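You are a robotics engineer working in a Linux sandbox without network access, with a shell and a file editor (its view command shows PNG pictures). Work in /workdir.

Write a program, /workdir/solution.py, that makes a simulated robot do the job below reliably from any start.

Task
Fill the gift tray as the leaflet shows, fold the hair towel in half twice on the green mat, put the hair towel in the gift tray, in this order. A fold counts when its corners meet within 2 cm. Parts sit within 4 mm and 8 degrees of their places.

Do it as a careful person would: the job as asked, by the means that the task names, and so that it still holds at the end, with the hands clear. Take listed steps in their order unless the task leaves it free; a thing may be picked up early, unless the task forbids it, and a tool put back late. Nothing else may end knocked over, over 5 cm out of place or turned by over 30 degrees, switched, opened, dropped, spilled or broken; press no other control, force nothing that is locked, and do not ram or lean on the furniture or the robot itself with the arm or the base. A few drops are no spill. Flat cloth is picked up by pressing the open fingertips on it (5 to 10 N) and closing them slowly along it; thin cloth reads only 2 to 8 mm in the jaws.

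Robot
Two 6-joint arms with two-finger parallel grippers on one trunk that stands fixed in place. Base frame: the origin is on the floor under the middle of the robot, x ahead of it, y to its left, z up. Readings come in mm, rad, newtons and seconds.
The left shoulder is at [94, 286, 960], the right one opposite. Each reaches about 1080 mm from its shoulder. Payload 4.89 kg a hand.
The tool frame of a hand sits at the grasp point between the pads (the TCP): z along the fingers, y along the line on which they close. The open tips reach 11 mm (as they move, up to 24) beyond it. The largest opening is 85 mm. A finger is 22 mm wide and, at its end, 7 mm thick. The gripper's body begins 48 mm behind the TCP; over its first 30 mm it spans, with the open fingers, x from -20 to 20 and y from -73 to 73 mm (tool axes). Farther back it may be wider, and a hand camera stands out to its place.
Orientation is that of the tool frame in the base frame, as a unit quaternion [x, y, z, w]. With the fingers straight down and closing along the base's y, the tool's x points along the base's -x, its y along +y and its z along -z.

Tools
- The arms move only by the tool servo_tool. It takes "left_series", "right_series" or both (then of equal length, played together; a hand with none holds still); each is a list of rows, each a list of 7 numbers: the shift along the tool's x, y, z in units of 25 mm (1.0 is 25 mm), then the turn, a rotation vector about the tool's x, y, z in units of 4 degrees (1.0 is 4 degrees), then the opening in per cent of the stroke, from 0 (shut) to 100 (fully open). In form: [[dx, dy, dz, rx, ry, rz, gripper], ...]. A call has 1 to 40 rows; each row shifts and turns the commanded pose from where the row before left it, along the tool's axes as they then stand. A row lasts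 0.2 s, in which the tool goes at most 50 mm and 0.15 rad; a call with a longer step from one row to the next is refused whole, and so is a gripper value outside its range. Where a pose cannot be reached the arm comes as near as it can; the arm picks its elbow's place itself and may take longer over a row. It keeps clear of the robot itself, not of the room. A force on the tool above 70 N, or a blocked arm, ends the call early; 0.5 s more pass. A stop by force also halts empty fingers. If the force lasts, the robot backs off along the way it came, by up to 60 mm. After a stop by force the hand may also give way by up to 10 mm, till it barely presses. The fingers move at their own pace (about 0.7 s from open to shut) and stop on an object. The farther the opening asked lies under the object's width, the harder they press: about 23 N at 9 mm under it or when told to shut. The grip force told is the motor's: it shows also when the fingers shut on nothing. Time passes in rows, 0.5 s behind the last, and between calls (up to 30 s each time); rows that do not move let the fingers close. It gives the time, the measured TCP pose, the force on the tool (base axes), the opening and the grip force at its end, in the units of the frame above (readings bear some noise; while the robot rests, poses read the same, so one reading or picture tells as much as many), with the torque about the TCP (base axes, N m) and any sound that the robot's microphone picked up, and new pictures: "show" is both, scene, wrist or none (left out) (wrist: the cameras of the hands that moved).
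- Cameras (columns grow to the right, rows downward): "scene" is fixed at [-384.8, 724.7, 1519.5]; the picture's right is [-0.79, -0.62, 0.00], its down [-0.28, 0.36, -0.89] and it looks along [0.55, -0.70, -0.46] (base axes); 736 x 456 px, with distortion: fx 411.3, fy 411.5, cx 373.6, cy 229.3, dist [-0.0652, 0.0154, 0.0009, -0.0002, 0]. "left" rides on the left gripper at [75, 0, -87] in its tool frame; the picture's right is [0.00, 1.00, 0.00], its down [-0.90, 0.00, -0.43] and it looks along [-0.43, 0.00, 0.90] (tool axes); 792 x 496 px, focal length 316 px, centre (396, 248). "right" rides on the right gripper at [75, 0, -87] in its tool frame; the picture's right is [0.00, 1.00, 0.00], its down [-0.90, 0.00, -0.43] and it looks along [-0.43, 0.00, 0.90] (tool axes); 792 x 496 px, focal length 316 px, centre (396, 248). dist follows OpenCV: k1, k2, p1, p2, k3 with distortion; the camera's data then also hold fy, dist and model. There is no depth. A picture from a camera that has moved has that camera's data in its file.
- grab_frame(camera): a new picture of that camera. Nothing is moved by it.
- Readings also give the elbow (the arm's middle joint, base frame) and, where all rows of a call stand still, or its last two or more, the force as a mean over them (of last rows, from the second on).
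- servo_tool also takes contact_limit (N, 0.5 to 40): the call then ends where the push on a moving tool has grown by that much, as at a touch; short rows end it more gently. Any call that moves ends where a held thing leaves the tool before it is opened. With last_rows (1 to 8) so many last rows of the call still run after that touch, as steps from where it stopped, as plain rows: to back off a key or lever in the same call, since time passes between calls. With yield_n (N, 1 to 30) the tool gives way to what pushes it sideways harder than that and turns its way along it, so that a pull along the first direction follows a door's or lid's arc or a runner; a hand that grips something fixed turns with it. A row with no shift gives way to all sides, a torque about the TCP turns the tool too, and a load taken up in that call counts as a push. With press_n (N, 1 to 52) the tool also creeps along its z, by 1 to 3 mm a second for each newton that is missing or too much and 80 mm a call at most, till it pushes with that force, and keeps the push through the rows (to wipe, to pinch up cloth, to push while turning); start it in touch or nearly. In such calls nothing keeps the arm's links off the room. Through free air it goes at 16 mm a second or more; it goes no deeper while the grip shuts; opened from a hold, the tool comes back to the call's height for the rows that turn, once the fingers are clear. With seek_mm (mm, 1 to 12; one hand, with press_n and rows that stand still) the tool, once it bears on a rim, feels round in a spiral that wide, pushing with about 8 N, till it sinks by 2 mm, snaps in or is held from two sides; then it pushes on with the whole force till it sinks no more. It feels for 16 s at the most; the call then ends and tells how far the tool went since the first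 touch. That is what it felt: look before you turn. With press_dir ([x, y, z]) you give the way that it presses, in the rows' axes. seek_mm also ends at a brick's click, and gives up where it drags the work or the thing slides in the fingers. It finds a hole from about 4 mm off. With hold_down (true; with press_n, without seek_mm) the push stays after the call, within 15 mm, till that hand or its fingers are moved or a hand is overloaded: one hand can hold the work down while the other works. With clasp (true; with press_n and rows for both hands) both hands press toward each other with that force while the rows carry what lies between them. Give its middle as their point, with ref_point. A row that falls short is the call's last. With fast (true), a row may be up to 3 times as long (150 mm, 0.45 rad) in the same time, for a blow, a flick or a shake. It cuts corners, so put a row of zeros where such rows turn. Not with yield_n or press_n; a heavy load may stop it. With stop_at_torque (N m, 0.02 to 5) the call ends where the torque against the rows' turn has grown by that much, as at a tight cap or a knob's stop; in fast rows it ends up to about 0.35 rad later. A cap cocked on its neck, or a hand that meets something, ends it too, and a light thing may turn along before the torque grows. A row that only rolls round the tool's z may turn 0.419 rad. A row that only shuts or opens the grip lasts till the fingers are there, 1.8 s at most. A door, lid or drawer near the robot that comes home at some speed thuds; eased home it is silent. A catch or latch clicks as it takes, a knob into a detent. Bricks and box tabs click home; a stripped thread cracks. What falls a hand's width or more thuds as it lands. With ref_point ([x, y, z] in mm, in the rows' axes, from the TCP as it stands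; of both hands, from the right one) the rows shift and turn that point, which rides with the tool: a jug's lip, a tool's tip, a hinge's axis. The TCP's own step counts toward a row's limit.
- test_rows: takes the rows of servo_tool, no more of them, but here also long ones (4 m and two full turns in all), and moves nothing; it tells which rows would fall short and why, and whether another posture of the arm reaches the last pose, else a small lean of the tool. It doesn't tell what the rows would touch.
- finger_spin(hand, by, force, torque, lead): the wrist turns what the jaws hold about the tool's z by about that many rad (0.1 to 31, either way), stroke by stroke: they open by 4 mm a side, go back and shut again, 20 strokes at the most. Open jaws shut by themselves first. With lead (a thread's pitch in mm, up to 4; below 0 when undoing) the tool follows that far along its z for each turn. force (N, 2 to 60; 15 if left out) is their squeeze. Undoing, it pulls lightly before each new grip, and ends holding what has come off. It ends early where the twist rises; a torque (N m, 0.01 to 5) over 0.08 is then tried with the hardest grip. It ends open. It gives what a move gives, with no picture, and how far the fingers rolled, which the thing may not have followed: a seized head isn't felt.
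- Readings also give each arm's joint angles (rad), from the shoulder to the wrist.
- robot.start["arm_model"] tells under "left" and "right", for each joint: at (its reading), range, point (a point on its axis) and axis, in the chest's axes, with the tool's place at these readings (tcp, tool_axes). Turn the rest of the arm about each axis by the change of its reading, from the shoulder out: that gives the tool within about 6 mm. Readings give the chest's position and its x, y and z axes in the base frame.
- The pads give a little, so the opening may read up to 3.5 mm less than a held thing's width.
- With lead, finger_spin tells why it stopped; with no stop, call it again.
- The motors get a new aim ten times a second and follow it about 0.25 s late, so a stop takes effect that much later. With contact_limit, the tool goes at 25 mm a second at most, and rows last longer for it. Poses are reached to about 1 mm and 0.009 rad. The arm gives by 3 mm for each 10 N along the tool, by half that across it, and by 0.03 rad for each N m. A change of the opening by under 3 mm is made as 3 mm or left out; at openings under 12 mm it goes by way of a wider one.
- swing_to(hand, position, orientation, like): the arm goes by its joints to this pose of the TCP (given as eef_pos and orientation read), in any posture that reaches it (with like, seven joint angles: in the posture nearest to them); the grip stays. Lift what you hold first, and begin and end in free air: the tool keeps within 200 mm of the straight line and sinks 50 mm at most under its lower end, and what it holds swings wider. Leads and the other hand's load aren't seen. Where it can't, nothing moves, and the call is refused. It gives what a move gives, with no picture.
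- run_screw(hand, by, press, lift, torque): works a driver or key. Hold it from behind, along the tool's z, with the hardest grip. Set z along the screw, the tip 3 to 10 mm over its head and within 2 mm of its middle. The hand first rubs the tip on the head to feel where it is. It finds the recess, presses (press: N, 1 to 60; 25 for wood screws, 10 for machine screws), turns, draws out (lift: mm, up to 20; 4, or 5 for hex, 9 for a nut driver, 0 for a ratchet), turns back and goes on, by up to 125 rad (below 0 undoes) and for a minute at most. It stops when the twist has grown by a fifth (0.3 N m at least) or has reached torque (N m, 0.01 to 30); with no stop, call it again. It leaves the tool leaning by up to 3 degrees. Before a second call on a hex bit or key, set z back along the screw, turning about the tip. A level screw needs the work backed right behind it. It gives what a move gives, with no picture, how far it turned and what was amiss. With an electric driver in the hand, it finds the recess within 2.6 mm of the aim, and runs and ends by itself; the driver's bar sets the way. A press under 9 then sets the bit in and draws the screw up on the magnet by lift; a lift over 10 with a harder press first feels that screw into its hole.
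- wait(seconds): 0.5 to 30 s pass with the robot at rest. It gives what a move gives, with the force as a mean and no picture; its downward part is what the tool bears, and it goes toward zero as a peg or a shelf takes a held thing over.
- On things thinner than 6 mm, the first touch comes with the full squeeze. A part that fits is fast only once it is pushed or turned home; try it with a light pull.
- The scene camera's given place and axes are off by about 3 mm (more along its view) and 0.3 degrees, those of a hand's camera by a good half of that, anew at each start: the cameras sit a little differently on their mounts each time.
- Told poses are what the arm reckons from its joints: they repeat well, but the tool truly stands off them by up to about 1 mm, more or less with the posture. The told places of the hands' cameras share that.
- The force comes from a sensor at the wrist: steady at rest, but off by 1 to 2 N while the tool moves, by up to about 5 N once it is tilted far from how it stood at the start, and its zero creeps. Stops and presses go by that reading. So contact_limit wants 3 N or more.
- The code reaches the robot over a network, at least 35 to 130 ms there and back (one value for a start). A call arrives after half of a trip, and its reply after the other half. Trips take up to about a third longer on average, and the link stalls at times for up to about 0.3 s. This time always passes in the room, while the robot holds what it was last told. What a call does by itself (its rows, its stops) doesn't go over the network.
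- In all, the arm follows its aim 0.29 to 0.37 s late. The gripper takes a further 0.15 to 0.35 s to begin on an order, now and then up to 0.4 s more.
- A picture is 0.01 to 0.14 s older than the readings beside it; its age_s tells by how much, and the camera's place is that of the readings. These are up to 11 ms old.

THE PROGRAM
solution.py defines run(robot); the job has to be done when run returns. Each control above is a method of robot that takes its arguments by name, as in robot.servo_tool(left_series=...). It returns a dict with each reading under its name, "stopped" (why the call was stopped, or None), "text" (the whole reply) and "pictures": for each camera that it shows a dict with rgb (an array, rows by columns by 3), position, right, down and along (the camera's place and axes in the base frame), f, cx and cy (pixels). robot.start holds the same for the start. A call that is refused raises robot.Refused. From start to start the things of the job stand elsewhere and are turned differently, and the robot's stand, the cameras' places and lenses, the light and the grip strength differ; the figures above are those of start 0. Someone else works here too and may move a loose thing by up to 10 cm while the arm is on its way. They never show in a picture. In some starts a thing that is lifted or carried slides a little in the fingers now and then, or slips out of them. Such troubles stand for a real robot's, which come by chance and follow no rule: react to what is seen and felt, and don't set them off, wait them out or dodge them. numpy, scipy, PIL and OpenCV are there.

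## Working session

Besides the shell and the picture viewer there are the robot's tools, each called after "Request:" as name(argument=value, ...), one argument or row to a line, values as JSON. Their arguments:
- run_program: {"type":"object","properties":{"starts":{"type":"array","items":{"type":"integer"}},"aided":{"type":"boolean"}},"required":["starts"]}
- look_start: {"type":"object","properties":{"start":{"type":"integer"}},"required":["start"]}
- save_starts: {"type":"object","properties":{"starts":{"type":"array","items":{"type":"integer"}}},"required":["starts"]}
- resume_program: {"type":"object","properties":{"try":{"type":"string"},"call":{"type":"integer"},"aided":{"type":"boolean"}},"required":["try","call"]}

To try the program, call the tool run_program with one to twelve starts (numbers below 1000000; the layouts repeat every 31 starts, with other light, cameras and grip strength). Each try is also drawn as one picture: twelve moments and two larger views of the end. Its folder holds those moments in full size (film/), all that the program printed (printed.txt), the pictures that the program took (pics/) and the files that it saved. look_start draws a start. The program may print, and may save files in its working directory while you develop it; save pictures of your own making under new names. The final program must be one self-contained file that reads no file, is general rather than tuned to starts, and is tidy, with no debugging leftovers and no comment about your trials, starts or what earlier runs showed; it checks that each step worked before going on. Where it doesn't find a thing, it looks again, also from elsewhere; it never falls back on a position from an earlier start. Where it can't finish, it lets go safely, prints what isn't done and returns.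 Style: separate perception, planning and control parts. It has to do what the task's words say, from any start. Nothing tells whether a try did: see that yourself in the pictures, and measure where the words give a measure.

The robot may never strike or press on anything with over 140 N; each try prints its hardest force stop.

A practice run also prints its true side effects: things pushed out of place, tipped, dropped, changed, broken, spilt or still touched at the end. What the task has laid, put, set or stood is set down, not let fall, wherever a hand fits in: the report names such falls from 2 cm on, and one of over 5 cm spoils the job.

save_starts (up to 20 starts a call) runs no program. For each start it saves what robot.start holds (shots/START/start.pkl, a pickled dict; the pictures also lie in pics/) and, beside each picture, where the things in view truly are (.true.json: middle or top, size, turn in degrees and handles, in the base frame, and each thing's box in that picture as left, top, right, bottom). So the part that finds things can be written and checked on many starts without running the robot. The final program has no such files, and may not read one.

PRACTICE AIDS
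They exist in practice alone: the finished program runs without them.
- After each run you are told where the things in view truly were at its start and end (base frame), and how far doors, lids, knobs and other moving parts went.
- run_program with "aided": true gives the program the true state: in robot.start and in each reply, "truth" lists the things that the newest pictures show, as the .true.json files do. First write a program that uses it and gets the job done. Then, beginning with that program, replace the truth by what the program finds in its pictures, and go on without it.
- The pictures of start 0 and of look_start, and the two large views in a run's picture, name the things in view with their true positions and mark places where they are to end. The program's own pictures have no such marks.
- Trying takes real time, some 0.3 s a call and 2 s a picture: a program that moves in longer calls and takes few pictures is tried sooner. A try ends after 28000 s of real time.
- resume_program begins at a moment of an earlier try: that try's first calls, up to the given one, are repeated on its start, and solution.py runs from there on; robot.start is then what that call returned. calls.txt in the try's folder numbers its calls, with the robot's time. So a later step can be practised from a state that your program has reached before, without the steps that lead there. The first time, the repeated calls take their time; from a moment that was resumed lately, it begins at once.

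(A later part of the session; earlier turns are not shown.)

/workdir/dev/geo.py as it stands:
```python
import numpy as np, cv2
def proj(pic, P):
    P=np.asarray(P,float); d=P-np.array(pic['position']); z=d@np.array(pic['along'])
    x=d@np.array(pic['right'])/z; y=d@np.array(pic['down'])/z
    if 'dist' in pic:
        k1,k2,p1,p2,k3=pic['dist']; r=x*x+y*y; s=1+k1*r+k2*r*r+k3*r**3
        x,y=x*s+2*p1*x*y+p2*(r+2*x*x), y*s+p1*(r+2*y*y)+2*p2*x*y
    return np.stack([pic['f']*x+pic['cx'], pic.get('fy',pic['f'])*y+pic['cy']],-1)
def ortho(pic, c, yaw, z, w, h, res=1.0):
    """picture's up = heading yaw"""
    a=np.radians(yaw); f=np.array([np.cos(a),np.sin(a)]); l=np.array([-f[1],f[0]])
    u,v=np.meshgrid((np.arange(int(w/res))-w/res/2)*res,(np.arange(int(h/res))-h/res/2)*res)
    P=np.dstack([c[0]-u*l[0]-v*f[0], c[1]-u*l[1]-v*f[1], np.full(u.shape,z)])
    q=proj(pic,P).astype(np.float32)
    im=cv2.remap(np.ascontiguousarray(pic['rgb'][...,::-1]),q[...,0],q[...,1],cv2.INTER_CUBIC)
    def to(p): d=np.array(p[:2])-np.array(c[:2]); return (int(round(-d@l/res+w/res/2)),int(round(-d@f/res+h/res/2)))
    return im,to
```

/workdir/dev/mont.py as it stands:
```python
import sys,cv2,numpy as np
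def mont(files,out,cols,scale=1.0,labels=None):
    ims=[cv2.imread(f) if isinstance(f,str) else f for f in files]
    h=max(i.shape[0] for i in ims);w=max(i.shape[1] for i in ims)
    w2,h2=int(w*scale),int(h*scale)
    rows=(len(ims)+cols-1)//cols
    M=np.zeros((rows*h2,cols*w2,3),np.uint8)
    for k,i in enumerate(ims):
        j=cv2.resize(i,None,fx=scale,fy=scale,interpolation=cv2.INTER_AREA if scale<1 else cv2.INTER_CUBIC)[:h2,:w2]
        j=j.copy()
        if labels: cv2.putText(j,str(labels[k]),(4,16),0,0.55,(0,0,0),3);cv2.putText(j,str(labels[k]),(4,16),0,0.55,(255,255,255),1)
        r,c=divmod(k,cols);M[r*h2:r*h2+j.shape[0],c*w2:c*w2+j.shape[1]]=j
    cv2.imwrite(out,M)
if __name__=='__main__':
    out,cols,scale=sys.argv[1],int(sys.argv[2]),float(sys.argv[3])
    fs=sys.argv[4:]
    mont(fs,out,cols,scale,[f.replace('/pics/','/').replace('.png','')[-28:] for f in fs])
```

Request:
run_program(
  starts=[0,31,62,93,124,155],
  aided=true,
)

```text
start 0: the program ran to its end; ended at 112 s after 45 calls; force stops 0; side effects: none; picture: runs/029_start0/film.png
truly, at the start (base frame, mm): mini shampoo middle [654.0, 365.0, 782.0], turned 115.0 degrees; mini conditioner middle [629.0, 277.0, 782.0], turned 74.0 degrees; mini shower gel middle [655.0, 218.0, 782.0], turned -85.0 degrees; wrapped soap middle [635.0, 143.0, 760.0], turned 158.0 degrees; hair towel middle [795.0, -185.0, 762.0], its own corners [[793.0, -189.0, 746.0], [919.0, -281.0, 749.0], [865.0, -75.0, 745.0], [678.0, -76.0, 745.0]], 38% lying open; green mat top [775.0, -155.0, 742.0], turned -90.0 degrees; gift tray top [864.0, 235.0, 745.0], turned 180.0 degrees; gift tray middle [830.0, 235.0, 757.0], turned 180.0 degrees
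truly, at the end (base frame, mm): mini shampoo middle [654.0, 365.0, 782.0], turned 115.0 degrees; mini conditioner middle [629.0, 277.0, 782.0], turned 74.0 degrees; mini shower gel middle [655.0, 218.0, 782.0], turned -85.0 degrees; wrapped soap middle [635.0, 143.0, 760.0], turned 158.0 degrees; hair towel middle [860.0, 260.0, 757.0], its own corners [[916.0, 155.0, 748.0], [914.0, 154.0, 754.0], [911.0, 152.0, 759.0], [914.0, 166.0, 767.0]], 26% lying open; green mat top [775.0, -155.0, 742.0], turned -90.0 degrees; gift tray top [864.0, 235.0, 745.0], turned 180.0 degrees; gift tray middle [830.0, 235.0, 757.0], turned 180.0 degrees; red mailer left inner wall middle [733.0, -561.0, 741.0], turned to -0.0 degrees (shut 90.0, open 0.0); red mailer left wall top middle [733.0, -590.0, 741.0], turned to -0.0 degrees (shut 90.0, open 0.0); red mailer left front ear middle [656.0, -628.0, 741.0], turned to -0.0 degrees (shut 90.0, open 0.0); red mailer left outer wall middle [733.0, -620.0, 741.0], turned to -0.0 degrees (shut 90.0, open 0.0); gift leaflet middle [1113.0, -10.0, 873.0], turned -89.0 degrees; red mailer left back ear middle [809.0, -628.0, 741.0], turned to 0.0 degrees (shut 90.0, open 0.0); red mailer front wall middle [655.0, -735.0, 741.0], turned to 0.0 degrees (shut 90.0, open 0.0); red mailer middle [733.0, -735.0, 741.0], turned -90.0 degrees
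truly, parts that move: red mailer left inner wall turns from 90 (shut) to 0 (open) degrees: -0 at the start, -0 to -0 on the way, -0 at the end; red mailer left wall top turns from 90 (shut) to 0 (open) degrees: -0 at the start, -0 to -0 on the way, -0 at the end; red mailer left lid wing turns from 90 (shut) to 0 (open) degrees: 0 at the start, 0 to 0 on the way, 0 at the end; red mailer left back ear turns from 90 (shut) to 0 (open) degrees: 0 at the start, 0 to 0 on the way, 0 at the end; red mailer left outer wall turns from 90 (shut) to 0 (open) degrees: -0 at the start, -0 to -0 on the way, -0 at the end; red mailer left front ear turns from 90 (shut) to 0 (open) degrees: -0 at the start, -0 to -0 on the way, -0 at the end; red mailer lid turns from 90 (shut) to 0 (open) degrees: -0 at the start, -0 to -0 on the way, -0 at the end; red mailer back wall turns from 90 (shut) to 0 (open) degrees: -0 at the start, -0 to -0 on the way, -0 at the end
variant 0
flat t=31.8 o=[30.0, 30.4] z=[951, 1019] [[660, -371, 745], [934, -351, 746], [919, 49, 751], [648, 43, 745]] 0.99 751.0
FOLD1 [4.8, 4.8] 1-0 [0.0, 0.0] 2-3 [2.0, -4.0]
FOLD2 [[1, 0], [7, 25], [4, 76]] S 76
 shut 14.4 [[1, 0], [6, 24], [3, 76]] S 76
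 before [[0, 0], [-2, 2], [12, 81]] S 82
 over [[-2, -2], [-5, -3], [-2, 11]] S 14
BAY [[-2, -1], [-5, -3], [-2, 11]] S 14

start 31: the program ran to its end; ended at 119 s after 45 calls; force stops 0; side effects: none; picture: runs/029_start31/film.png
truly, at the start (base frame, mm): mini shampoo middle [654.0, 365.0, 782.0], turned 115.0 degrees; mini conditioner middle [629.0, 277.0, 782.0], turned 74.0 degrees; mini shower gel middle [655.0, 218.0, 782.0], turned -85.0 degrees; wrapped soap middle [635.0, 143.0, 760.0], turned 158.0 degrees; hair towel middle [795.0, -185.0, 762.0], its own corners [[793.0, -189.0, 746.0], [919.0, -281.0, 749.0], [865.0, -75.0, 745.0], [678.0, -76.0, 745.0]], 38% lying open; green mat top [775.0, -155.0, 742.0], turned -90.0 degrees; gift tray top [864.0, 235.0, 745.0], turned 180.0 degrees; gift tray middle [830.0, 235.0, 757.0], turned 180.0 degrees
truly, at the end (base frame, mm): mini shampoo middle [654.0, 365.0, 782.0], turned 115.0 degrees; mini conditioner middle [629.0, 277.0, 782.0], turned 74.0 degrees; mini shower gel middle [655.0, 218.0, 782.0], turned -85.0 degrees; hair towel middle [907.0, 262.0, 761.0], its own corners [[771.0, 213.0, 772.0], [988.0, 100.0, 756.0], [910.0, 162.0, 753.0], [866.0, 202.0, 774.0]], 41% lying open; green mat top [775.0, -155.0, 742.0], turned -90.0 degrees; gift tray top [864.0, 235.0, 745.0], turned 180.0 degrees; gift tray middle [830.0, 235.0, 757.0], turned 180.0 degrees; red mailer left inner wall middle [733.0, -561.0, 741.0], turned to -0.0 degrees (shut 90.0, open 0.0); red mailer left wall top middle [733.0, -590.0, 741.0], turned to -0.0 degrees (shut 90.0, open 0.0); red mailer left front ear middle [656.0, -628.0, 741.0], turned to -0.0 degrees (shut 90.0, open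 0.0); red mailer left outer wall middle [733.0, -620.0, 741.0], turned to -0.0 degrees (shut 90.0, open 0.0); gift leaflet middle [1113.0, -10.0, 873.0], turned -89.0 degrees; red mailer left back ear middle [809.0, -628.0, 741.0], turned to 0.0 degrees (shut 90.0, open 0.0); red mailer front wall middle [655.0, -735.0, 741.0], turned to 0.0 degrees (shut 90.0, open 0.0); red mailer middle [733.0, -735.0, 741.0], turned -90.0 degrees; red mailer left lid wing middle [888.0, -639.0, 741.0], turned to 0.0 degrees (shut 90.0, open 0.0)
truly, parts that move: red mailer left inner wall turns from 90 (shut) to 0 (open) degrees: -0 at the start, -0 to -0 on the way, -0 at the end; red mailer left wall top turns from 90 (shut) to 0 (open) degrees: -0 at the start, -0 to -0 on the way, -0 at the end; red mailer left lid wing turns from 90 (shut) to 0 (open) degrees: 0 at the start, 0 to 0 on the way, 0 at the end; red mailer left back ear turns from 90 (shut) to 0 (open) degrees: 0 at the start, 0 to 0 on the way, 0 at the end; red mailer left outer wall turns from 90 (shut) to 0 (open) degrees: -0 at the start, -0 to -0 on the way, -0 at the end; red mailer left front ear turns from 90 (shut) to 0 (open) degrees: -0 at the start, -0 to -0 on the way, -0 at the end; red mailer back wall turns from 90 (shut) to 0 (open) degrees: -0 at the start, -0 to -0 on the way, -0 at the end; red mailer lid turns from 90 (shut) to 0 (open) degrees: -0 at the start, -0 to -0 on the way, -0 at the end
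variant 1
flat t=31.0 o=[29.4, 30.4] z=[951, 1019] [[657, -371, 747], [932, -360, 745], [920, 39, 753], [647, 44, 745]] 0.99 753.0
  STOP stopped in row 8 (right hand): the held thing left the tool; the commanded pose is now the measured one
FOLD1 [4.0, 3.7] 1-0 [274.0, 1.0] 2-3 [61.0, -12.0]
FOLD2 [[273, 1], [167, 13], [98, 17]] S 273
 shut 5.6 [[274, 1], [168, 13], [101, 16]] S 274
 before [[244, -120], [154, -63], [90, -28]] S 272
 over [[217, -113], [139, -50], [92, -15]] S 245
BAY [[217, -113], [139, -51], [95, -11]] S 245

start 62: the program ran to its end; ended at 121 s after 45 calls; force stops 0; side effects: none; picture: runs/029_start62/film.png
truly, at the start (base frame, mm): mini shampoo middle [654.0, 365.0, 782.0], turned 115.0 degrees; mini conditioner middle [629.0, 277.0, 782.0], turned 74.0 degrees; mini shower gel middle [655.0, 218.0, 782.0], turned -85.0 degrees; wrapped soap middle [635.0, 143.0, 760.0], turned 158.0 degrees; hair towel middle [795.0, -185.0, 762.0], its own corners [[793.0, -189.0, 746.0], [919.0, -281.0, 749.0], [865.0, -75.0, 745.0], [678.0, -76.0, 745.0]], 38% lying open; green mat top [775.0, -155.0, 742.0], turned -90.0 degrees; gift tray top [864.0, 235.0, 745.0], turned 180.0 degrees; gift tray middle [830.0, 235.0, 757.0], turned 180.0 degrees; red mailer left inner wall middle [733.0, -561.0, 741.0], turned to -0.0 degrees (shut 90.0, open 0.0)
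truly, at the end (base frame, mm): mini shampoo middle [654.0, 365.0, 782.0], turned 115.0 degrees; mini conditioner middle [629.0, 277.0, 782.0], turned 74.0 degrees; mini shower gel middle [655.0, 218.0, 782.0], turned -85.0 degrees; wrapped soap middle [635.0, 143.0, 760.0], turned 158.0 degrees; hair towel middle [865.0, 261.0, 757.0], its own corners [[931.0, 163.0, 748.0], [925.0, 149.0, 750.0], [936.0, 170.0, 760.0], [927.0, 175.0, 766.0]], 26% lying open; green mat top [775.0, -155.0, 742.0], turned -90.0 degrees; gift tray top [864.0, 235.0, 745.0], turned 180.0 degrees; gift tray middle [830.0, 235.0, 757.0], turned 180.0 degrees; red mailer left inner wall middle [733.0, -561.0, 741.0], turned to -0.0 degrees (shut 90.0, open 0.0); red mailer left wall top middle [733.0, -590.0, 741.0], turned to -0.0 degrees (shut 90.0, open 0.0); red mailer left front ear middle [656.0, -628.0, 741.0], turned to -0.0 degrees (shut 90.0, open 0.0); red mailer left outer wall middle [733.0, -620.0, 741.0], turned to -0.0 degrees (shut 90.0, open 0.0); red mailer left back ear middle [809.0, -628.0, 741.0], turned to 0.0 degrees (shut 90.0, open 0.0); gift leaflet middle [1113.0, -10.0, 873.0], turned -89.0 degrees; red mailer front wall middle [655.0, -735.0, 741.0], turned to 0.0 degrees (shut 90.0, open 0.0); red mailer middle [733.0, -735.0, 741.0], turned -90.0 degrees
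truly, parts that move: red mailer left inner wall turns from 90 (shut) to 0 (open) degrees: -0 at the start, -0 to -0 on the way, -0 at the end; red mailer left wall top turns from 90 (shut) to 0 (open) degrees: -0 at the start, -0 to -0 on the way, -0 at the end; red mailer left lid wing turns from 90 (shut) to 0 (open) degrees: 0 at the start, 0 to 0 on the way, 0 at the end; red mailer left back ear turns from 90 (shut) to 0 (open) degrees: 0 at the start, 0 to 0 on the way, 0 at the end; red mailer left outer wall turns from 90 (shut) to 0 (open) degrees: -0 at the start, -0 to -0 on the way, -0 at the end; red mailer left front ear turns from 90 (shut) to 0 (open) degrees: -0 at the start, -0 to -0 on the way, -0 at the end; red mailer lid turns from 90 (shut) to 0 (open) degrees: -0 at the start, -0 to -0 on the way, -0 at the end; red mailer front wall turns from 90 (shut) to 0 (open) degrees: 0 at the start, 0 to 0 on the way, 0 at the end
variant 2
flat t=34.4 o=[30.0, 30.5] z=[949, 1020] [[659, -368, 747], [933, -354, 745], [924, 47, 747], [653, 47, 745]] 1.0 750.0
FOLD1 [6.5, 2.7] 1-0 [-5.0, -9.0] 2-3 [8.0, -14.0]
FOLD2 [[-5, -11], [3, -1], [-5, 6]] S 17
 shut 9.2 [[-5, -10], [3, 0], [-5, 6]] S 16
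 before [[-5, -11], [5, 1], [-4, 7]] S 18
 over [[-6, -14], [4, 7], [-4, 13]] S 27
BAY [[-6, -14], [5, 7], [-4, 12]] S 26

start 93: the program ran to its end; ended at 124 s after 46 calls; force stops 0; side effects: none; picture: runs/029_start93/film.png
truly, at the start (base frame, mm): mini shampoo middle [654.0, 365.0, 782.0], turned 115.0 degrees; mini conditioner middle [629.0, 277.0, 782.0], turned 74.0 degrees; mini shower gel middle [655.0, 218.0, 782.0], turned -85.0 degrees; wrapped soap middle [635.0, 143.0, 760.0], turned 158.0 degrees; hair towel middle [795.0, -185.0, 762.0], its own corners [[793.0, -189.0, 746.0], [919.0, -281.0, 749.0], [865.0, -75.0, 745.0], [678.0, -76.0, 745.0]], 38% lying open; green mat top [775.0, -155.0, 742.0], turned -90.0 degrees; gift tray top [864.0, 235.0, 745.0], turned 180.0 degrees; gift tray middle [830.0, 235.0, 757.0], turned 180.0 degrees
truly, at the end (base frame, mm): wrapped soap middle [635.0, 143.0, 760.0], turned 158.0 degrees; hair towel middle [882.0, 177.0, 769.0], its own corners [[868.0, 250.0, 748.0], [906.0, 38.0, 745.0], [890.0, 29.0, 745.0], [853.0, 241.0, 748.0]], 28% lying open; green mat top [775.0, -155.0, 742.0], turned -90.0 degrees; gift tray top [864.0, 235.0, 745.0], turned 180.0 degrees; gift tray middle [830.0, 235.0, 757.0], turned 180.0 degrees; red mailer left inner wall middle [733.0, -561.0, 741.0], turned to -0.0 degrees (shut 90.0, open 0.0); red mailer left wall top middle [733.0, -590.0, 741.0], turned to -0.0 degrees (shut 90.0, open 0.0); red mailer left front ear middle [656.0, -628.0, 741.0], turned to -0.0 degrees (shut 90.0, open 0.0); red mailer left outer wall middle [733.0, -620.0, 741.0], turned to -0.0 degrees (shut 90.0, open 0.0); red mailer left back ear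 middle [809.0, -628.0, 741.0], turned to 0.0 degrees (shut 90.0, open 0.0); gift leaflet middle [1113.0, -10.0, 873.0], turned -89.0 degrees; red mailer front wall middle [655.0, -735.0, 741.0], turned to 0.0 degrees (shut 90.0, open 0.0); red mailer middle [733.0, -735.0, 741.0], turned -90.0 degrees; red mailer left lid wing middle [888.0, -639.0, 741.0], turned to 0.0 degrees (shut 90.0, open 0.0); red mailer back wall middle [811.0, -735.0, 741.0], turned to -0.0 degrees (shut 90.0, open 0.0); red mailer lid middle [887.0, -735.0, 741.0], turned to -0.0 degrees (shut 90.0, open 0.0)
truly, parts that move: red mailer left inner wall turns from 90 (shut) to 0 (open) degrees: -0 at the start, -0 to -0 on the way, -0 at the end; red mailer left wall top turns from 90 (shut) to 0 (open) degrees: -0 at the start, -0 to -0 on the way, -0 at the end; red mailer left lid wing turns from 90 (shut) to 0 (open) degrees: 0 at the start, 0 to 0 on the way, 0 at the end; red mailer left back ear turns from 90 (shut) to 0 (open) degrees: 0 at the start, 0 to 0 on the way, 0 at the end; red mailer left outer wall turns from 90 (shut) to 0 (open) degrees: -0 at the start, -0 to -0 on the way, -0 at the end; red mailer left front ear turns from 90 (shut) to 0 (open) degrees: -0 at the start, -0 to -0 on the way, -0 at the end; red mailer lid turns from 90 (shut) to 0 (open) degrees: -0 at the start, -0 to -0 on the way, -0 at the end; red mailer back wall turns from 90 (shut) to 0 (open) degrees: -0 at the start, -0 to -0 on the way, -0 at the end
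variant 3
flat t=35.3 o=[29.7, 30.0] z=[950, 1020] [[656, -370, 747], [932, -362, 745], [924, 42, 748], [650, 46, 745]] 0.99 750.0
  STOP stopped in row 4 (left hand): the held thing left the tool; the commanded pose is now the measured one
FOLD1 [2.0, 2.5] 1-0 [277.0, -9.0] 2-3 [275.0, -11.0]
FOLD2 [[274, -9], [116, 176], [51, 115]] S 274
 shut 3.1 [[274, -9], [116, 176], [51, 114]] S 274
 up [[149, -79], [157, -102], [-2, -12]] S 187
 down [[39, -212], [22, -221], [-15, -9]] S 222
BAY [[38, -212], [22, -221], [-15, -9]] S 222

start 124: the program crashed; ended at 101 s after 39 calls; force stops 0; side effects: wk towel is still touched; picture: runs/029_start124/film.png
truly, at the start (base frame, mm): mini shampoo middle [654.0, 365.0, 782.0], turned 115.0 degrees; mini conditioner middle [629.0, 277.0, 782.0], turned 74.0 degrees; mini shower gel middle [655.0, 218.0, 782.0], turned -85.0 degrees; wrapped soap middle [635.0, 143.0, 760.0], turned 158.0 degrees; hair towel middle [795.0, -185.0, 762.0], its own corners [[793.0, -189.0, 746.0], [919.0, -281.0, 749.0], [865.0, -75.0, 745.0], [678.0, -76.0, 745.0]], 38% lying open; green mat top [775.0, -155.0, 742.0], turned -90.0 degrees; gift tray top [864.0, 235.0, 745.0], turned 180.0 degrees; gift tray middle [830.0, 235.0, 757.0], turned 180.0 degrees
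truly, at the end (base frame, mm): mini shampoo middle [654.0, 365.0, 782.0], turned 115.0 degrees; mini conditioner middle [629.0, 277.0, 782.0], turned 74.0 degrees; mini shower gel middle [655.0, 218.0, 782.0], turned -85.0 degrees; wrapped soap middle [635.0, 143.0, 760.0], turned 158.0 degrees; hair towel middle [774.0, -259.0, 754.0], its own corners [[834.0, -352.0, 745.0], [840.0, -356.0, 750.0], [838.0, -352.0, 757.0], [842.0, -339.0, 764.0]], 25% lying open; green mat top [775.0, -155.0, 742.0], turned -90.0 degrees; gift tray top [864.0, 235.0, 745.0], turned 180.0 degrees; red mailer left inner wall middle [733.0, -561.0, 741.0], turned to -0.0 degrees (shut 90.0, open 0.0); red mailer left wall top middle [733.0, -590.0, 741.0], turned to -0.0 degrees (shut 90.0, open 0.0); red mailer left front ear middle [656.0, -628.0, 741.0], turned to -0.0 degrees (shut 90.0, open 0.0); red mailer left outer wall middle [733.0, -620.0, 741.0], turned to -0.0 degrees (shut 90.0, open 0.0); red mailer left back ear middle [809.0, -628.0, 741.0], turned to 0.0 degrees (shut 90.0, open 0.0); red mailer front wall middle [655.0, -735.0, 741.0], turned to 0.0 degrees (shut 90.0, open 0.0); gift leaflet middle [1113.0, -10.0, 873.0], turned -89.0 degrees; red mailer middle [733.0, -735.0, 741.0], turned -90.0 degrees; red mailer left lid wing middle [888.0, -639.0, 741.0], turned to 0.0 degrees (shut 90.0, open 0.0)
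truly, parts that move: red mailer left inner wall turns from 90 (shut) to 0 (open) degrees: -0 at the start, -0 to -0 on the way, -0 at the end; red mailer left wall top turns from 90 (shut) to 0 (open) degrees: -0 at the start, -0 to -0 on the way, -0 at the end; red mailer left lid wing turns from 90 (shut) to 0 (open) degrees: 0 at the start, 0 to 0 on the way, 0 at the end; red mailer left back ear turns from 90 (shut) to 0 (open) degrees: 0 at the start, 0 to 0 on the way, 0 at the end; red mailer left outer wall turns from 90 (shut) to 0 (open) degrees: -0 at the start, -0 to -0 on the way, -0 at the end; red mailer left front ear turns from 90 (shut) to 0 (open) degrees: -0 at the start, -0 to -0 on the way, -0 at the end; red mailer lid turns from 90 (shut) to 0 (open) degrees: -0 at the start, -0 to -0 on the way, -0 at the end; red mailer back wall turns from 90 (shut) to 0 (open) degrees: -0 at the start, -0 to -0 on the way, -0 at the end
variant 4
flat t=35.0 o=[29.9, 30.4] z=[950, 1018] [[659, -366, 748], [933, -352, 745], [920, 37, 745], [649, 51, 745]] 0.99 758.0
FOLD1 [6.4, 6.8] 1-0 [6.0, -4.0] 2-3 [6.0, -10.0]
FOLD2 [[5, -4], [3, 1], [7, 13]] S 17
 shut 9.9 [[6, -4], [4, 0], [8, 13]] S 17
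Traceback (most recent call last):
  File "solution.py", line 434, in run
    if k == 4: drag_in(b, u, v, -20, 840)
               ~~~~~~~^^^^^^^^^^^^^^^^^^^
  File "solution.py", line 416, in drag_in
    glide(b, {'left': [at(q + 10 * v, 790), at([bay[0] + 10, -40], 795), at([bay[0], 50], z)]}, 100, ends={'left': rolled(U, cross)}); rel(b, ' before')
    ~~~~~^^^^^^^^^^^^^^^^^^^^^^^^^^^^^^^^^^^^^^^^^^^^^^^^^^^^^^^^^^^^^^^^^^^^^^^^^^^^^^^^^^^^^^^^^^^^^^^^^^^^^^^^^^^^^^^^^^^^^^^^^^^^
  File "solution.py", line 251, in glide
    return b.play(tr)
           ~~~~~~^^^^
  File "solution.py", line 270, in checked_play
    if x is None: raise RuntimeError(f'{h} out of reach row {i} {tracks[h][i].p}')
                  ^^^^^^^^^^^^^^^^^^^^^^^^^^^^^^^^^^^^^^^^^^^^^^^^^^^^^^^^^^^^^^^^
RuntimeError: left out of reach row 9 [868.19866056 -46.23530551 794.7250703 ]

start 155: the program ran to its end; ended at 59 s after 19 calls; force stops 0; side effects: wk towel is still touched; picture: runs/029_start155/film.png
truly, at the start (base frame, mm): mini shampoo middle [654.0, 365.0, 782.0], turned 115.0 degrees; mini conditioner middle [629.0, 277.0, 782.0], turned 74.0 degrees; mini shower gel middle [655.0, 218.0, 782.0], turned -85.0 degrees; wrapped soap middle [635.0, 143.0, 760.0], turned 158.0 degrees; hair towel middle [795.0, -185.0, 762.0], its own corners [[793.0, -189.0, 746.0], [919.0, -281.0, 749.0], [865.0, -75.0, 745.0], [678.0, -76.0, 745.0]], 38% lying open; green mat top [775.0, -155.0, 742.0], turned -90.0 degrees; gift tray top [864.0, 235.0, 745.0], turned 180.0 degrees; gift tray middle [830.0, 235.0, 757.0], turned 180.0 degrees
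truly, at the end (base frame, mm): hair towel middle [790.0, -161.0, 745.0], its own corners [[677.0, -368.0, 746.0], [911.0, -368.0, 745.0], [913.0, 41.0, 752.0], [664.0, 49.0, 745.0]], 93% lying open; green mat top [775.0, -155.0, 742.0], turned -90.0 degrees; gift tray middle [830.0, 235.0, 757.0], turned 180.0 degrees; gift leaflet middle [1113.0, -10.0, 873.0], turned -89.0 degrees; red mailer back wall middle [811.0, -735.0, 741.0], turned to -0.0 degrees (shut 90.0, open 0.0); red mailer middle [733.0, -735.0, 741.0], turned -90.0 degrees; red mailer lid middle [887.0, -735.0, 741.0], turned to -0.0 degrees (shut 90.0, open 0.0); red mailer front wall middle [655.0, -735.0, 741.0], turned to 0.0 degrees (shut 90.0, open 0.0); red mailer tuck flap middle [960.0, -735.0, 741.0], turned to -0.0 degrees (shut 90.0, open 0.0)
truly, parts that move: red mailer left inner wall turns from 90 (shut) to 0 (open) degrees: -0 at the start, -0 to -0 on the way, -0 at the end; red mailer left wall top turns from 90 (shut) to 0 (open) degrees: -0 at the start, -0 to -0 on the way, -0 at the end; red mailer left lid wing turns from 90 (shut) to 0 (open) degrees: 0 at the start, 0 to 0 on the way, 0 at the end; red mailer left back ear turns from 90 (shut) to 0 (open) degrees: 0 at the start, 0 to 0 on the way, 0 at the end; red mailer left outer wall turns from 90 (shut) to 0 (open) degrees: -0 at the start, -0 to -0 on the way, -0 at the end; red mailer left front ear turns from 90 (shut) to 0 (open) degrees: -0 at the start, -0 to -0 on the way, -0 at the end; red mailer lid turns from 90 (shut) to 0 (open) degrees: -0 at the start, -0 to -0 on the way, -0 at the end; red mailer back wall turns from 90 (shut) to 0 (open) degrees: -0 at the start, -0 to -0 on the way, -0 at the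 end
variant 5
flat t=39.1 o=[29.6, 30.0] z=[950, 1020] [[657, -369, 747], [931, -362, 745], [921, 39, 755], [649, 46, 745]] 0.99 755.0
EMPTY t=58.4 o=[0.0, 4.4] z=[772, 770] [[677, -368, 746], [911, -368, 745], [913, 41, 752], [664, 49, 745]] 0.93 761.0
```

```bash
cd /workdir
ls runs/029_start155/pics runs/029_start0/pics | tr '\n' ' '; python3 dev/mont.py view/a.png 2 0.85 $(ls runs/029_start155/pics/*.png | tail -2) $(ls runs/029_start0/pics/*.png | tail -3 | head -2)
```

```text
runs/029_start0/pics: 000_left.json 000_left.png 000_right.json 000_right.png 000_scene.json 000_scene.png 016_right.json 016_right.png 032_right.json 032_right.png 044_right.json 044_right.png 052_left.json 052_left.png 061_left.json 061_left.png  runs/029_start155/pics: 000_left.json 000_left.png 000_right.json 000_right.png 000_scene.json 000_scene.png 016_right.json 016_right.png 024_left.json 024_left.png 025_right.json 025_right.png 
```

View /workdir/view/a.png

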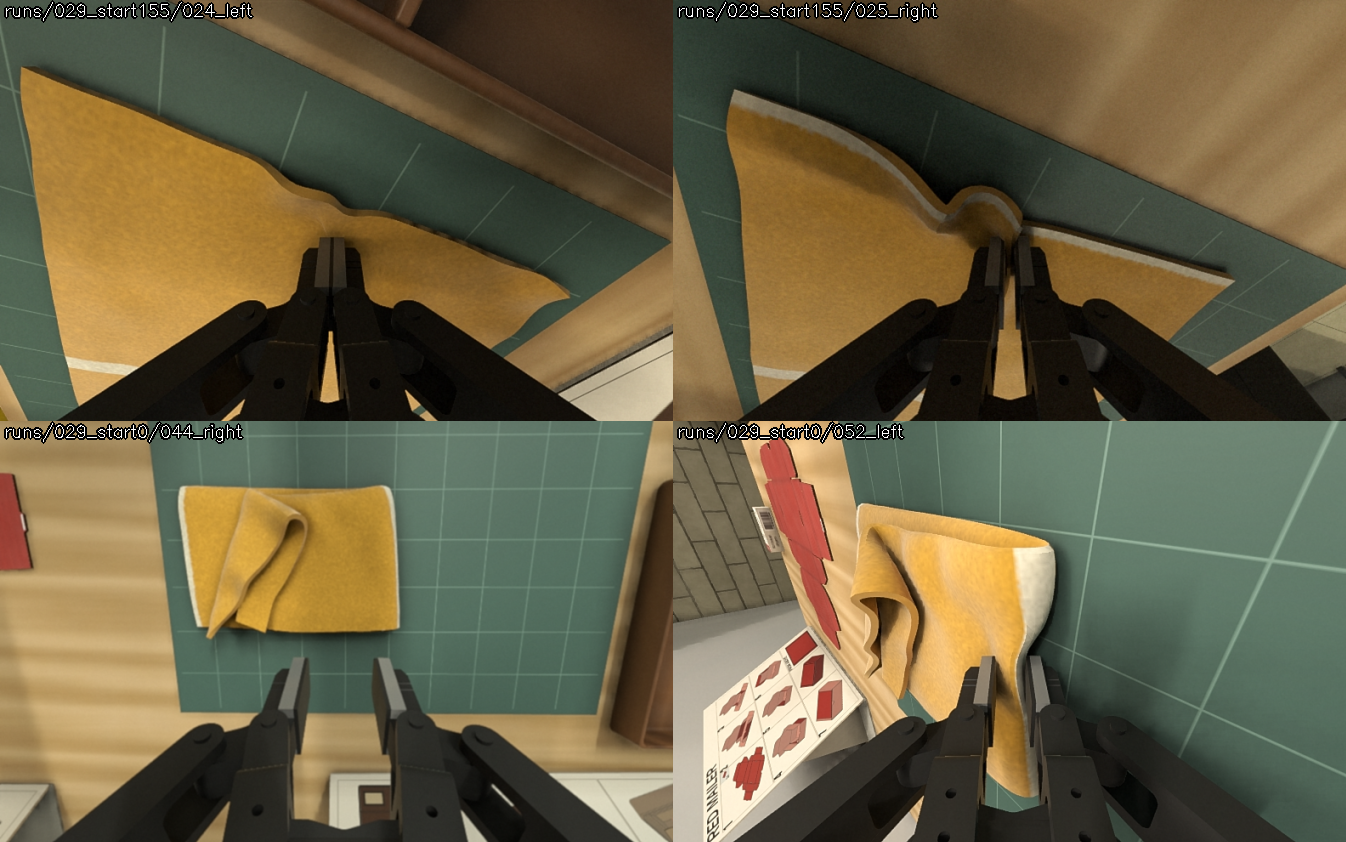

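```bash
cd /workdir && cat dev/heaps.py; python3 - <<'E'
import json,glob
import numpy as np
for i in range(31):
    T={}
    for f in glob.glob(f'shots/{i}/pics/*.true.json'):
        for t in json.load(open(f))['things']:
            T[t['name']+('T' if 'top' in t and 'tray' in t['name'] else '')]=t
    m=T.get('green mat'); 
    if not m: print(i,'no mat'); continue
    a=np.radians(m['yaw']+90); u=np.array([np.cos(a),np.sin(a)]); v=np.array([-u[1],u[0]]); o=np.array(m['top'][:2])
    F=lambda p:(int((np.array(p[:2])-o)@u),int((np.array(p[:2])-o)@v))
    g=lambda n:F(T[n]['centre']) if n in T else None
    print(i,o.astype(int).tolist(),int(m['yaw']+90),'tray',g('gift tray'),int(T['gift tray']['yaw']-m['yaw']-90)%360 if 'gift tray' in T else '', *[g(n) for n in ('mini shampoo','mini conditioner','mini shower gel','wrapped soap')],'|',*[F(c) for c in T['hair towel']['own_corners']] if 'hair towel' in T else '')
E
```

```text
import sys,json,pickle; sys.path.insert(0,'dev')
from geo import *; from mont import mont
ims=[];lab=[]
for i in range(31):
    s=pickle.load(open(f'shots/{i}/start.pkl','rb')); T={}
    for c in ['scene','left','right']:
        for t in json.load(open(f'shots/{i}/pics/000_{c}.true.json'))['things']: T[t['name']]=t
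    t=T['hair towel']; yaw={3:90,17:90,18:90,24:90,20:45}.get(i,0)
    cam='left' if yaw else 'right'
    im,to=ortho(s['pictures'][cam],t['centre'],yaw,746,340,340,1.3)
    for k,p in enumerate(t['own_corners']):
        cv2.circle(im,to(p),3,(0,0,255),-1); cv2.putText(im,f'{k}'+('' if p[2]<750 else f':{p[2]-745:.0f}'),to(p),0,0.5,(255,0,0),2)
    ims.append(im);lab.append(i)
mont(ims,'view/a.png',7,1.0,lab)
0 [775, -155] 0 tray (55, 390) 180 (-121, 520) (-146, 432) (-120, 373) (-140, 298) | (18, -34) (144, -126) (90, 80) (-97, 79)
1 [825, -205] 0 tray (55, 390) 180 (-111, 504) (-124, 421) (-161, 484) (-127, 288) | (13, -93) (141, -179) (93, 59) (-94, 32)
2 [775, -155] 0 tray (55, 390) 180 (-145, 516) (-140, 455) (-150, 399) (-137, 310) | (4, -95) (146, -162) (61, 45) (-110, 23)
3 no mat
4 [825, -105] 0 tray (55, 390) 180 (-143, 507) (-154, 458) (-144, 350) (-148, 266) | (17, -60) (142, -110) (32, 85) (-133, 28)
5 [825, -5] 0 tray (55, 390) 180 (-142, 529) (-125, 473) (-161, 385) (-140, 310) | (-31, -7) (81, -108) (75, 21) (-80, 151)
6 [775, -155] 0 tray (55, 390) 180 (-130, 483) (-164, 427) (-152, 337) (-134, 274) | (6, -121) (104, -231) (123, -8) (-101, 21)
7 [775, -105] 0 tray (55, 390) 180 (-134, 476) (-112, 353) (-166, 370) (-121, 276) | (8, -71) (158, -117) (45, 78) (-112, 33)
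8 [775, -5] 0 tray (55, 390) 180 (-148, 496) (-133, 440) (-136, 378) (-144, 281) | (-28, -106) (78, -203) (66, 5) (-137, 47)
9 [775, -55] 0 tray (55, 390) 180 (-151, 513) (-139, 430) (-123, 363) (-151, 296) | (-33, -7) (74, -109) (59, 128) (-115, 144)
10 [775, -155] 0 tray (55, 390) 180 (-126, 509) (-118, 453) (-142, 385) (-152, 300) | (-28, -102) (67, -208) (87, 4) (-106, 71)
11 [825, -205] 0 tray None  (-127, 541) (-138, 433) (-130, 357) (-140, 266) | (19, -33) (141, -123) (122, 36) (-88, 114)
12 [825, -55] 0 tray None  (-120, 554) (-115, 445) (-146, 378) (-154, 302) | (10, -35) (114, -134) (119, 46) (-72, 122)
13 [775, -155] 0 tray (55, 390) 180 (-142, 492) (-119, 423) (-139, 350) (-137, 292) | (15, -114) (120, -213) (139, -48) (-71, 35)
14 [775, 45] 0 tray None  (-149, 515) (-112, 439) (-140, 355) (-142, 289) | (-7, -106) (127, -178) (69, 15) (-138, 6)
15 [775, -55] 0 tray (55, 390) 180 (-139, 515) (-124, 438) (-113, 379) (-128, 287) | (-5, -3) (97, -104) (104, 73) (-101, 139)
16 [775, -105] 0 tray (55, 390) 180 (-132, 494) (-142, 433) (-133, 356) (-156, 284) | (39, -139) (151, -226) (123, -5) (-80, 7)
17 [855, 75] 90 tray (54, 390) 180 (-115, 527) (-154, 414) (-129, 347) (-139, 281) | (-29, -111) (77, -214) (70, 20) (-88, 44)
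18 [855, 75] 90 tray (54, 390) 180 (-164, 525) (-150, 423) (-131, 358) (-131, 294) | (-29, -57) (75, -161) (69, 58) (-128, 96)
19 [775, -55] 0 tray None  (-164, 527) (-125, 438) (-127, 379) (-145, 298) | (-4, -16) (121, -96) (49, 127) (-124, 108)
20 [799, -269] 45 tray (55, 390) 180 (-135, 420) (-131, 285) (-113, 358) (-166, 351) | (4, -43) (149, -106) (42, 110) (-113, 82)
21 [775, -55] 0 tray (55, 390) 180 (-143, 495) (-123, 437) (-130, 374) (-143, 307) | (-27, -50) (113, -122) (40, 83) (-150, 53)
22 [775, -5] 0 tray None  (-139, 541) (-146, 447) (-126, 341) (-133, 269) | (-26, -100) (75, -199) (82, -21) (-121, 42)
23 [825, -5] 0 tray (55, 390) 180 (-137, 522) (-163, 439) (-134, 380) (-135, 307) | (-13, -134) (109, -204) (66, 6) (-131, -2)
24 [855, 75] 90 tray (54, 390) 180 (-142, 535) (-129, 426) (-146, 350) (-153, 292) | (-31, -102) (92, -185) (46, -14) (-146, 26)
25 [775, -5] 0 tray (55, 390) 180 (-134, 512) (-134, 439) (-124, 384) (-139, 296) | (-11, -127) (107, -213) (92, -51) (-115, 21)
26 [825, -5] 0 tray None  (-119, 502) (-152, 446) (-116, 381) (-138, 279) | (16, -90) (135, -164) (111, 13) (-107, 46)
27 [775, -155] 0 tray (55, 390) 180 (-126, 532) (-125, 473) (-140, 372) (-143, 296) | (-2, -113) (118, -196) (78, 21) (-117, 17)
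28 [825, 95] 0 tray None  (-137, 507) (-131, 451) (-127, 354) (-145, 286) | (-13, -138) (107, -210) (82, -53) (-108, 23)
29 [775, -155] 0 tray (55, 390) 180 (-144, 508) (-148, 445) (-141, 375) (-152, 309) | (9, -63) (104, -168) (125, 38) (-61, 96)
30 [825, -5] 0 tray (55, 390) 180 (-137, 515) (-150, 335) (-129, 405) (-122, 280) | (-30, -128) (96, -212) (40, -3) (-146, -2)
```

```bash
cd /workdir
ls runs/002_start1/pics runs/004_start0/pics | tr '\n' ' '; python3 dev/heaps.py
```

```text
runs/002_start1/pics: 000_left.json 000_left.png 000_right.json 000_right.png 000_scene.json 000_scene.png  runs/004_start0/pics: 000_left.json 000_left.png 000_right.json 000_right.png 000_scene.json 000_scene.png 001_left.json 001_left.png 001_right.json 001_right.png 003_right.json 003_right.png 005_right.json 005_right.png 006_right.json 006_right.png 007_right.json 007_right.png 009_right.json 009_right.png 
```

View /workdir/view/a.png

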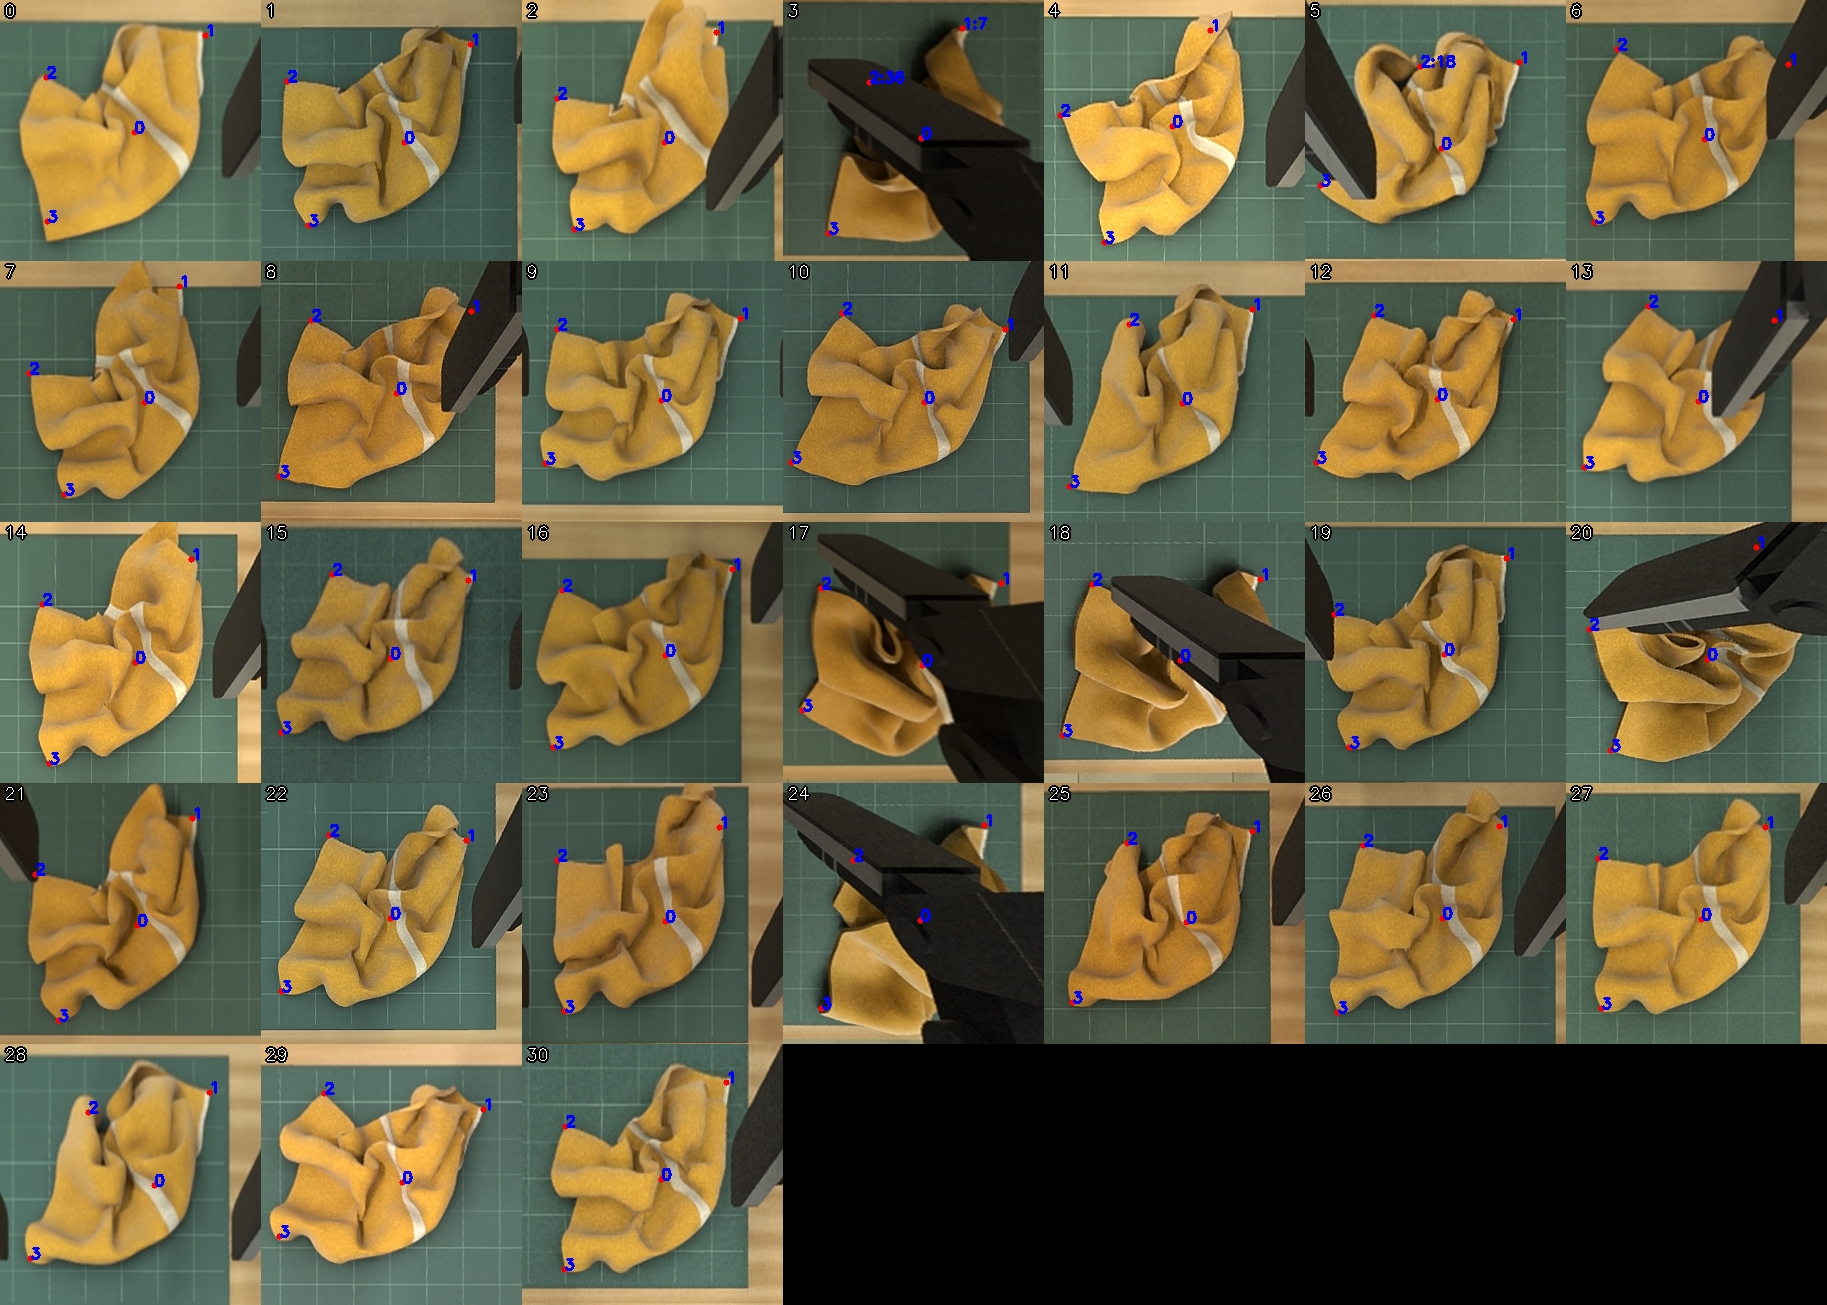

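```bash
cd /workdir && python3 dev/mont.py view/a.png 2 1.0 runs/004_start0/pics/001_left.png runs/004_start0/pics/001_right.png runs/029_start0/pics/061_left.png shots/24/pics/000_left.png; python3 - <<'E'
import json
for t in json.load(open('/workdir/shots/24/pics/000_left.true.json'))['things'][:9]: print(t)
E
```

```text
{'name': 'mini shampoo', 'centre': [320.0, -67.0, 782.0], 'size': [32.0, 32.0, 84.0], 'yaw': 47.0, 'tilt': 0, 'foot_top_z': [740.0, 824.0]}
{'name': 'mini conditioner', 'centre': [429.0, -54.0, 782.0], 'size': [32.0, 32.0, 84.0], 'yaw': -29.0, 'tilt': 0, 'foot_top_z': [740.0, 824.0]}
{'name': 'mini shower gel', 'centre': [505.0, -71.0, 782.0], 'size': [32.0, 32.0, 84.0], 'yaw': -100.0, 'tilt': 0, 'foot_top_z': [740.0, 824.0]}
{'name': 'wrapped soap', 'centre': [563.0, -78.0, 760.0], 'size': [28.0, 50.0, 40.0], 'yaw': -4.0, 'tilt': 0, 'foot_top_z': [740.0, 780.0]}
{'name': 'hair towel', 'centre': [949.0, 51.0, 765.0], 'corners': [[1040.0, 167.0, 747.0], [870.0, 121.0, 746.0], [828.0, -71.0, 745.0], [955.0, -54.0, 760.0]], 'top_z': 810.0, 'own_corners': [[957.0, 43.0, 745.0], [1040.0, 167.0, 747.0], [870.0, 121.0, 746.0], [828.0, -71.0, 745.0]], 'lies_open': 0.3, 'box': [71, 326, 277, 444]}
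{'name': 'green mat', 'top': [855.0, 75.0, 742.0], 'size': [480.0, 336.0], 'yaw': 0.0}
{'name': 'gift tray', 'top': [465.0, 164.0, 745.0], 'size': [190.0, 258.0], 'yaw': -90.0}
{'name': 'gift leaflet', 'centre': [675.0, 425.0, 873.0], 'size': [420.0, 193.0, 265.0], 'yaw': 5.0, 'tilt': 0, 'foot_top_z': [740.0, 1005.0], 'box': [338, 0, 792, 496]}
{'name': 'gift tray', 'centre': [465.0, 130.0, 757.0], 'size': [268.0, 268.0, 35.0], 'yaw': -90.0, 'tilt': 0, 'foot_top_z': [740.0, 775.0], 'box': [0, 0, 301, 153]}
```

View /workdir/view/a.png

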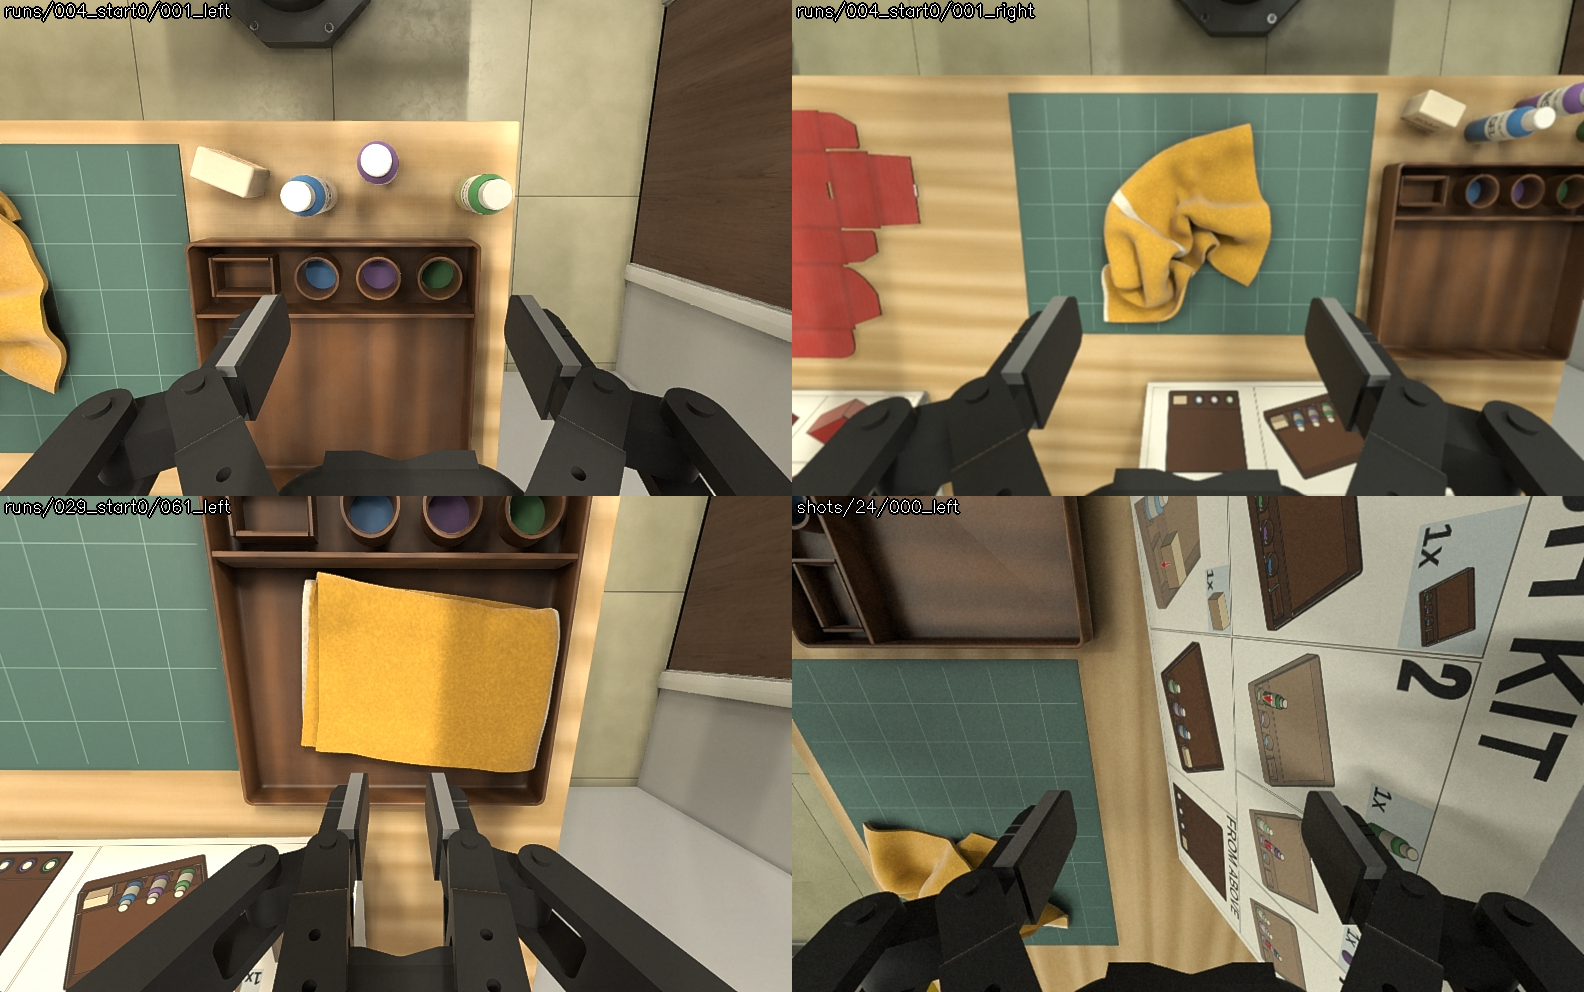

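```bash
cd /workdir && python3 dev/mont.py view/a.png 2 1.0 runs/004_start0/pics/005_right.png runs/004_start0/pics/007_right.png runs/004_start0/pics/009_right.png start0/pics/000_left.png
```

```text
(no output)
```

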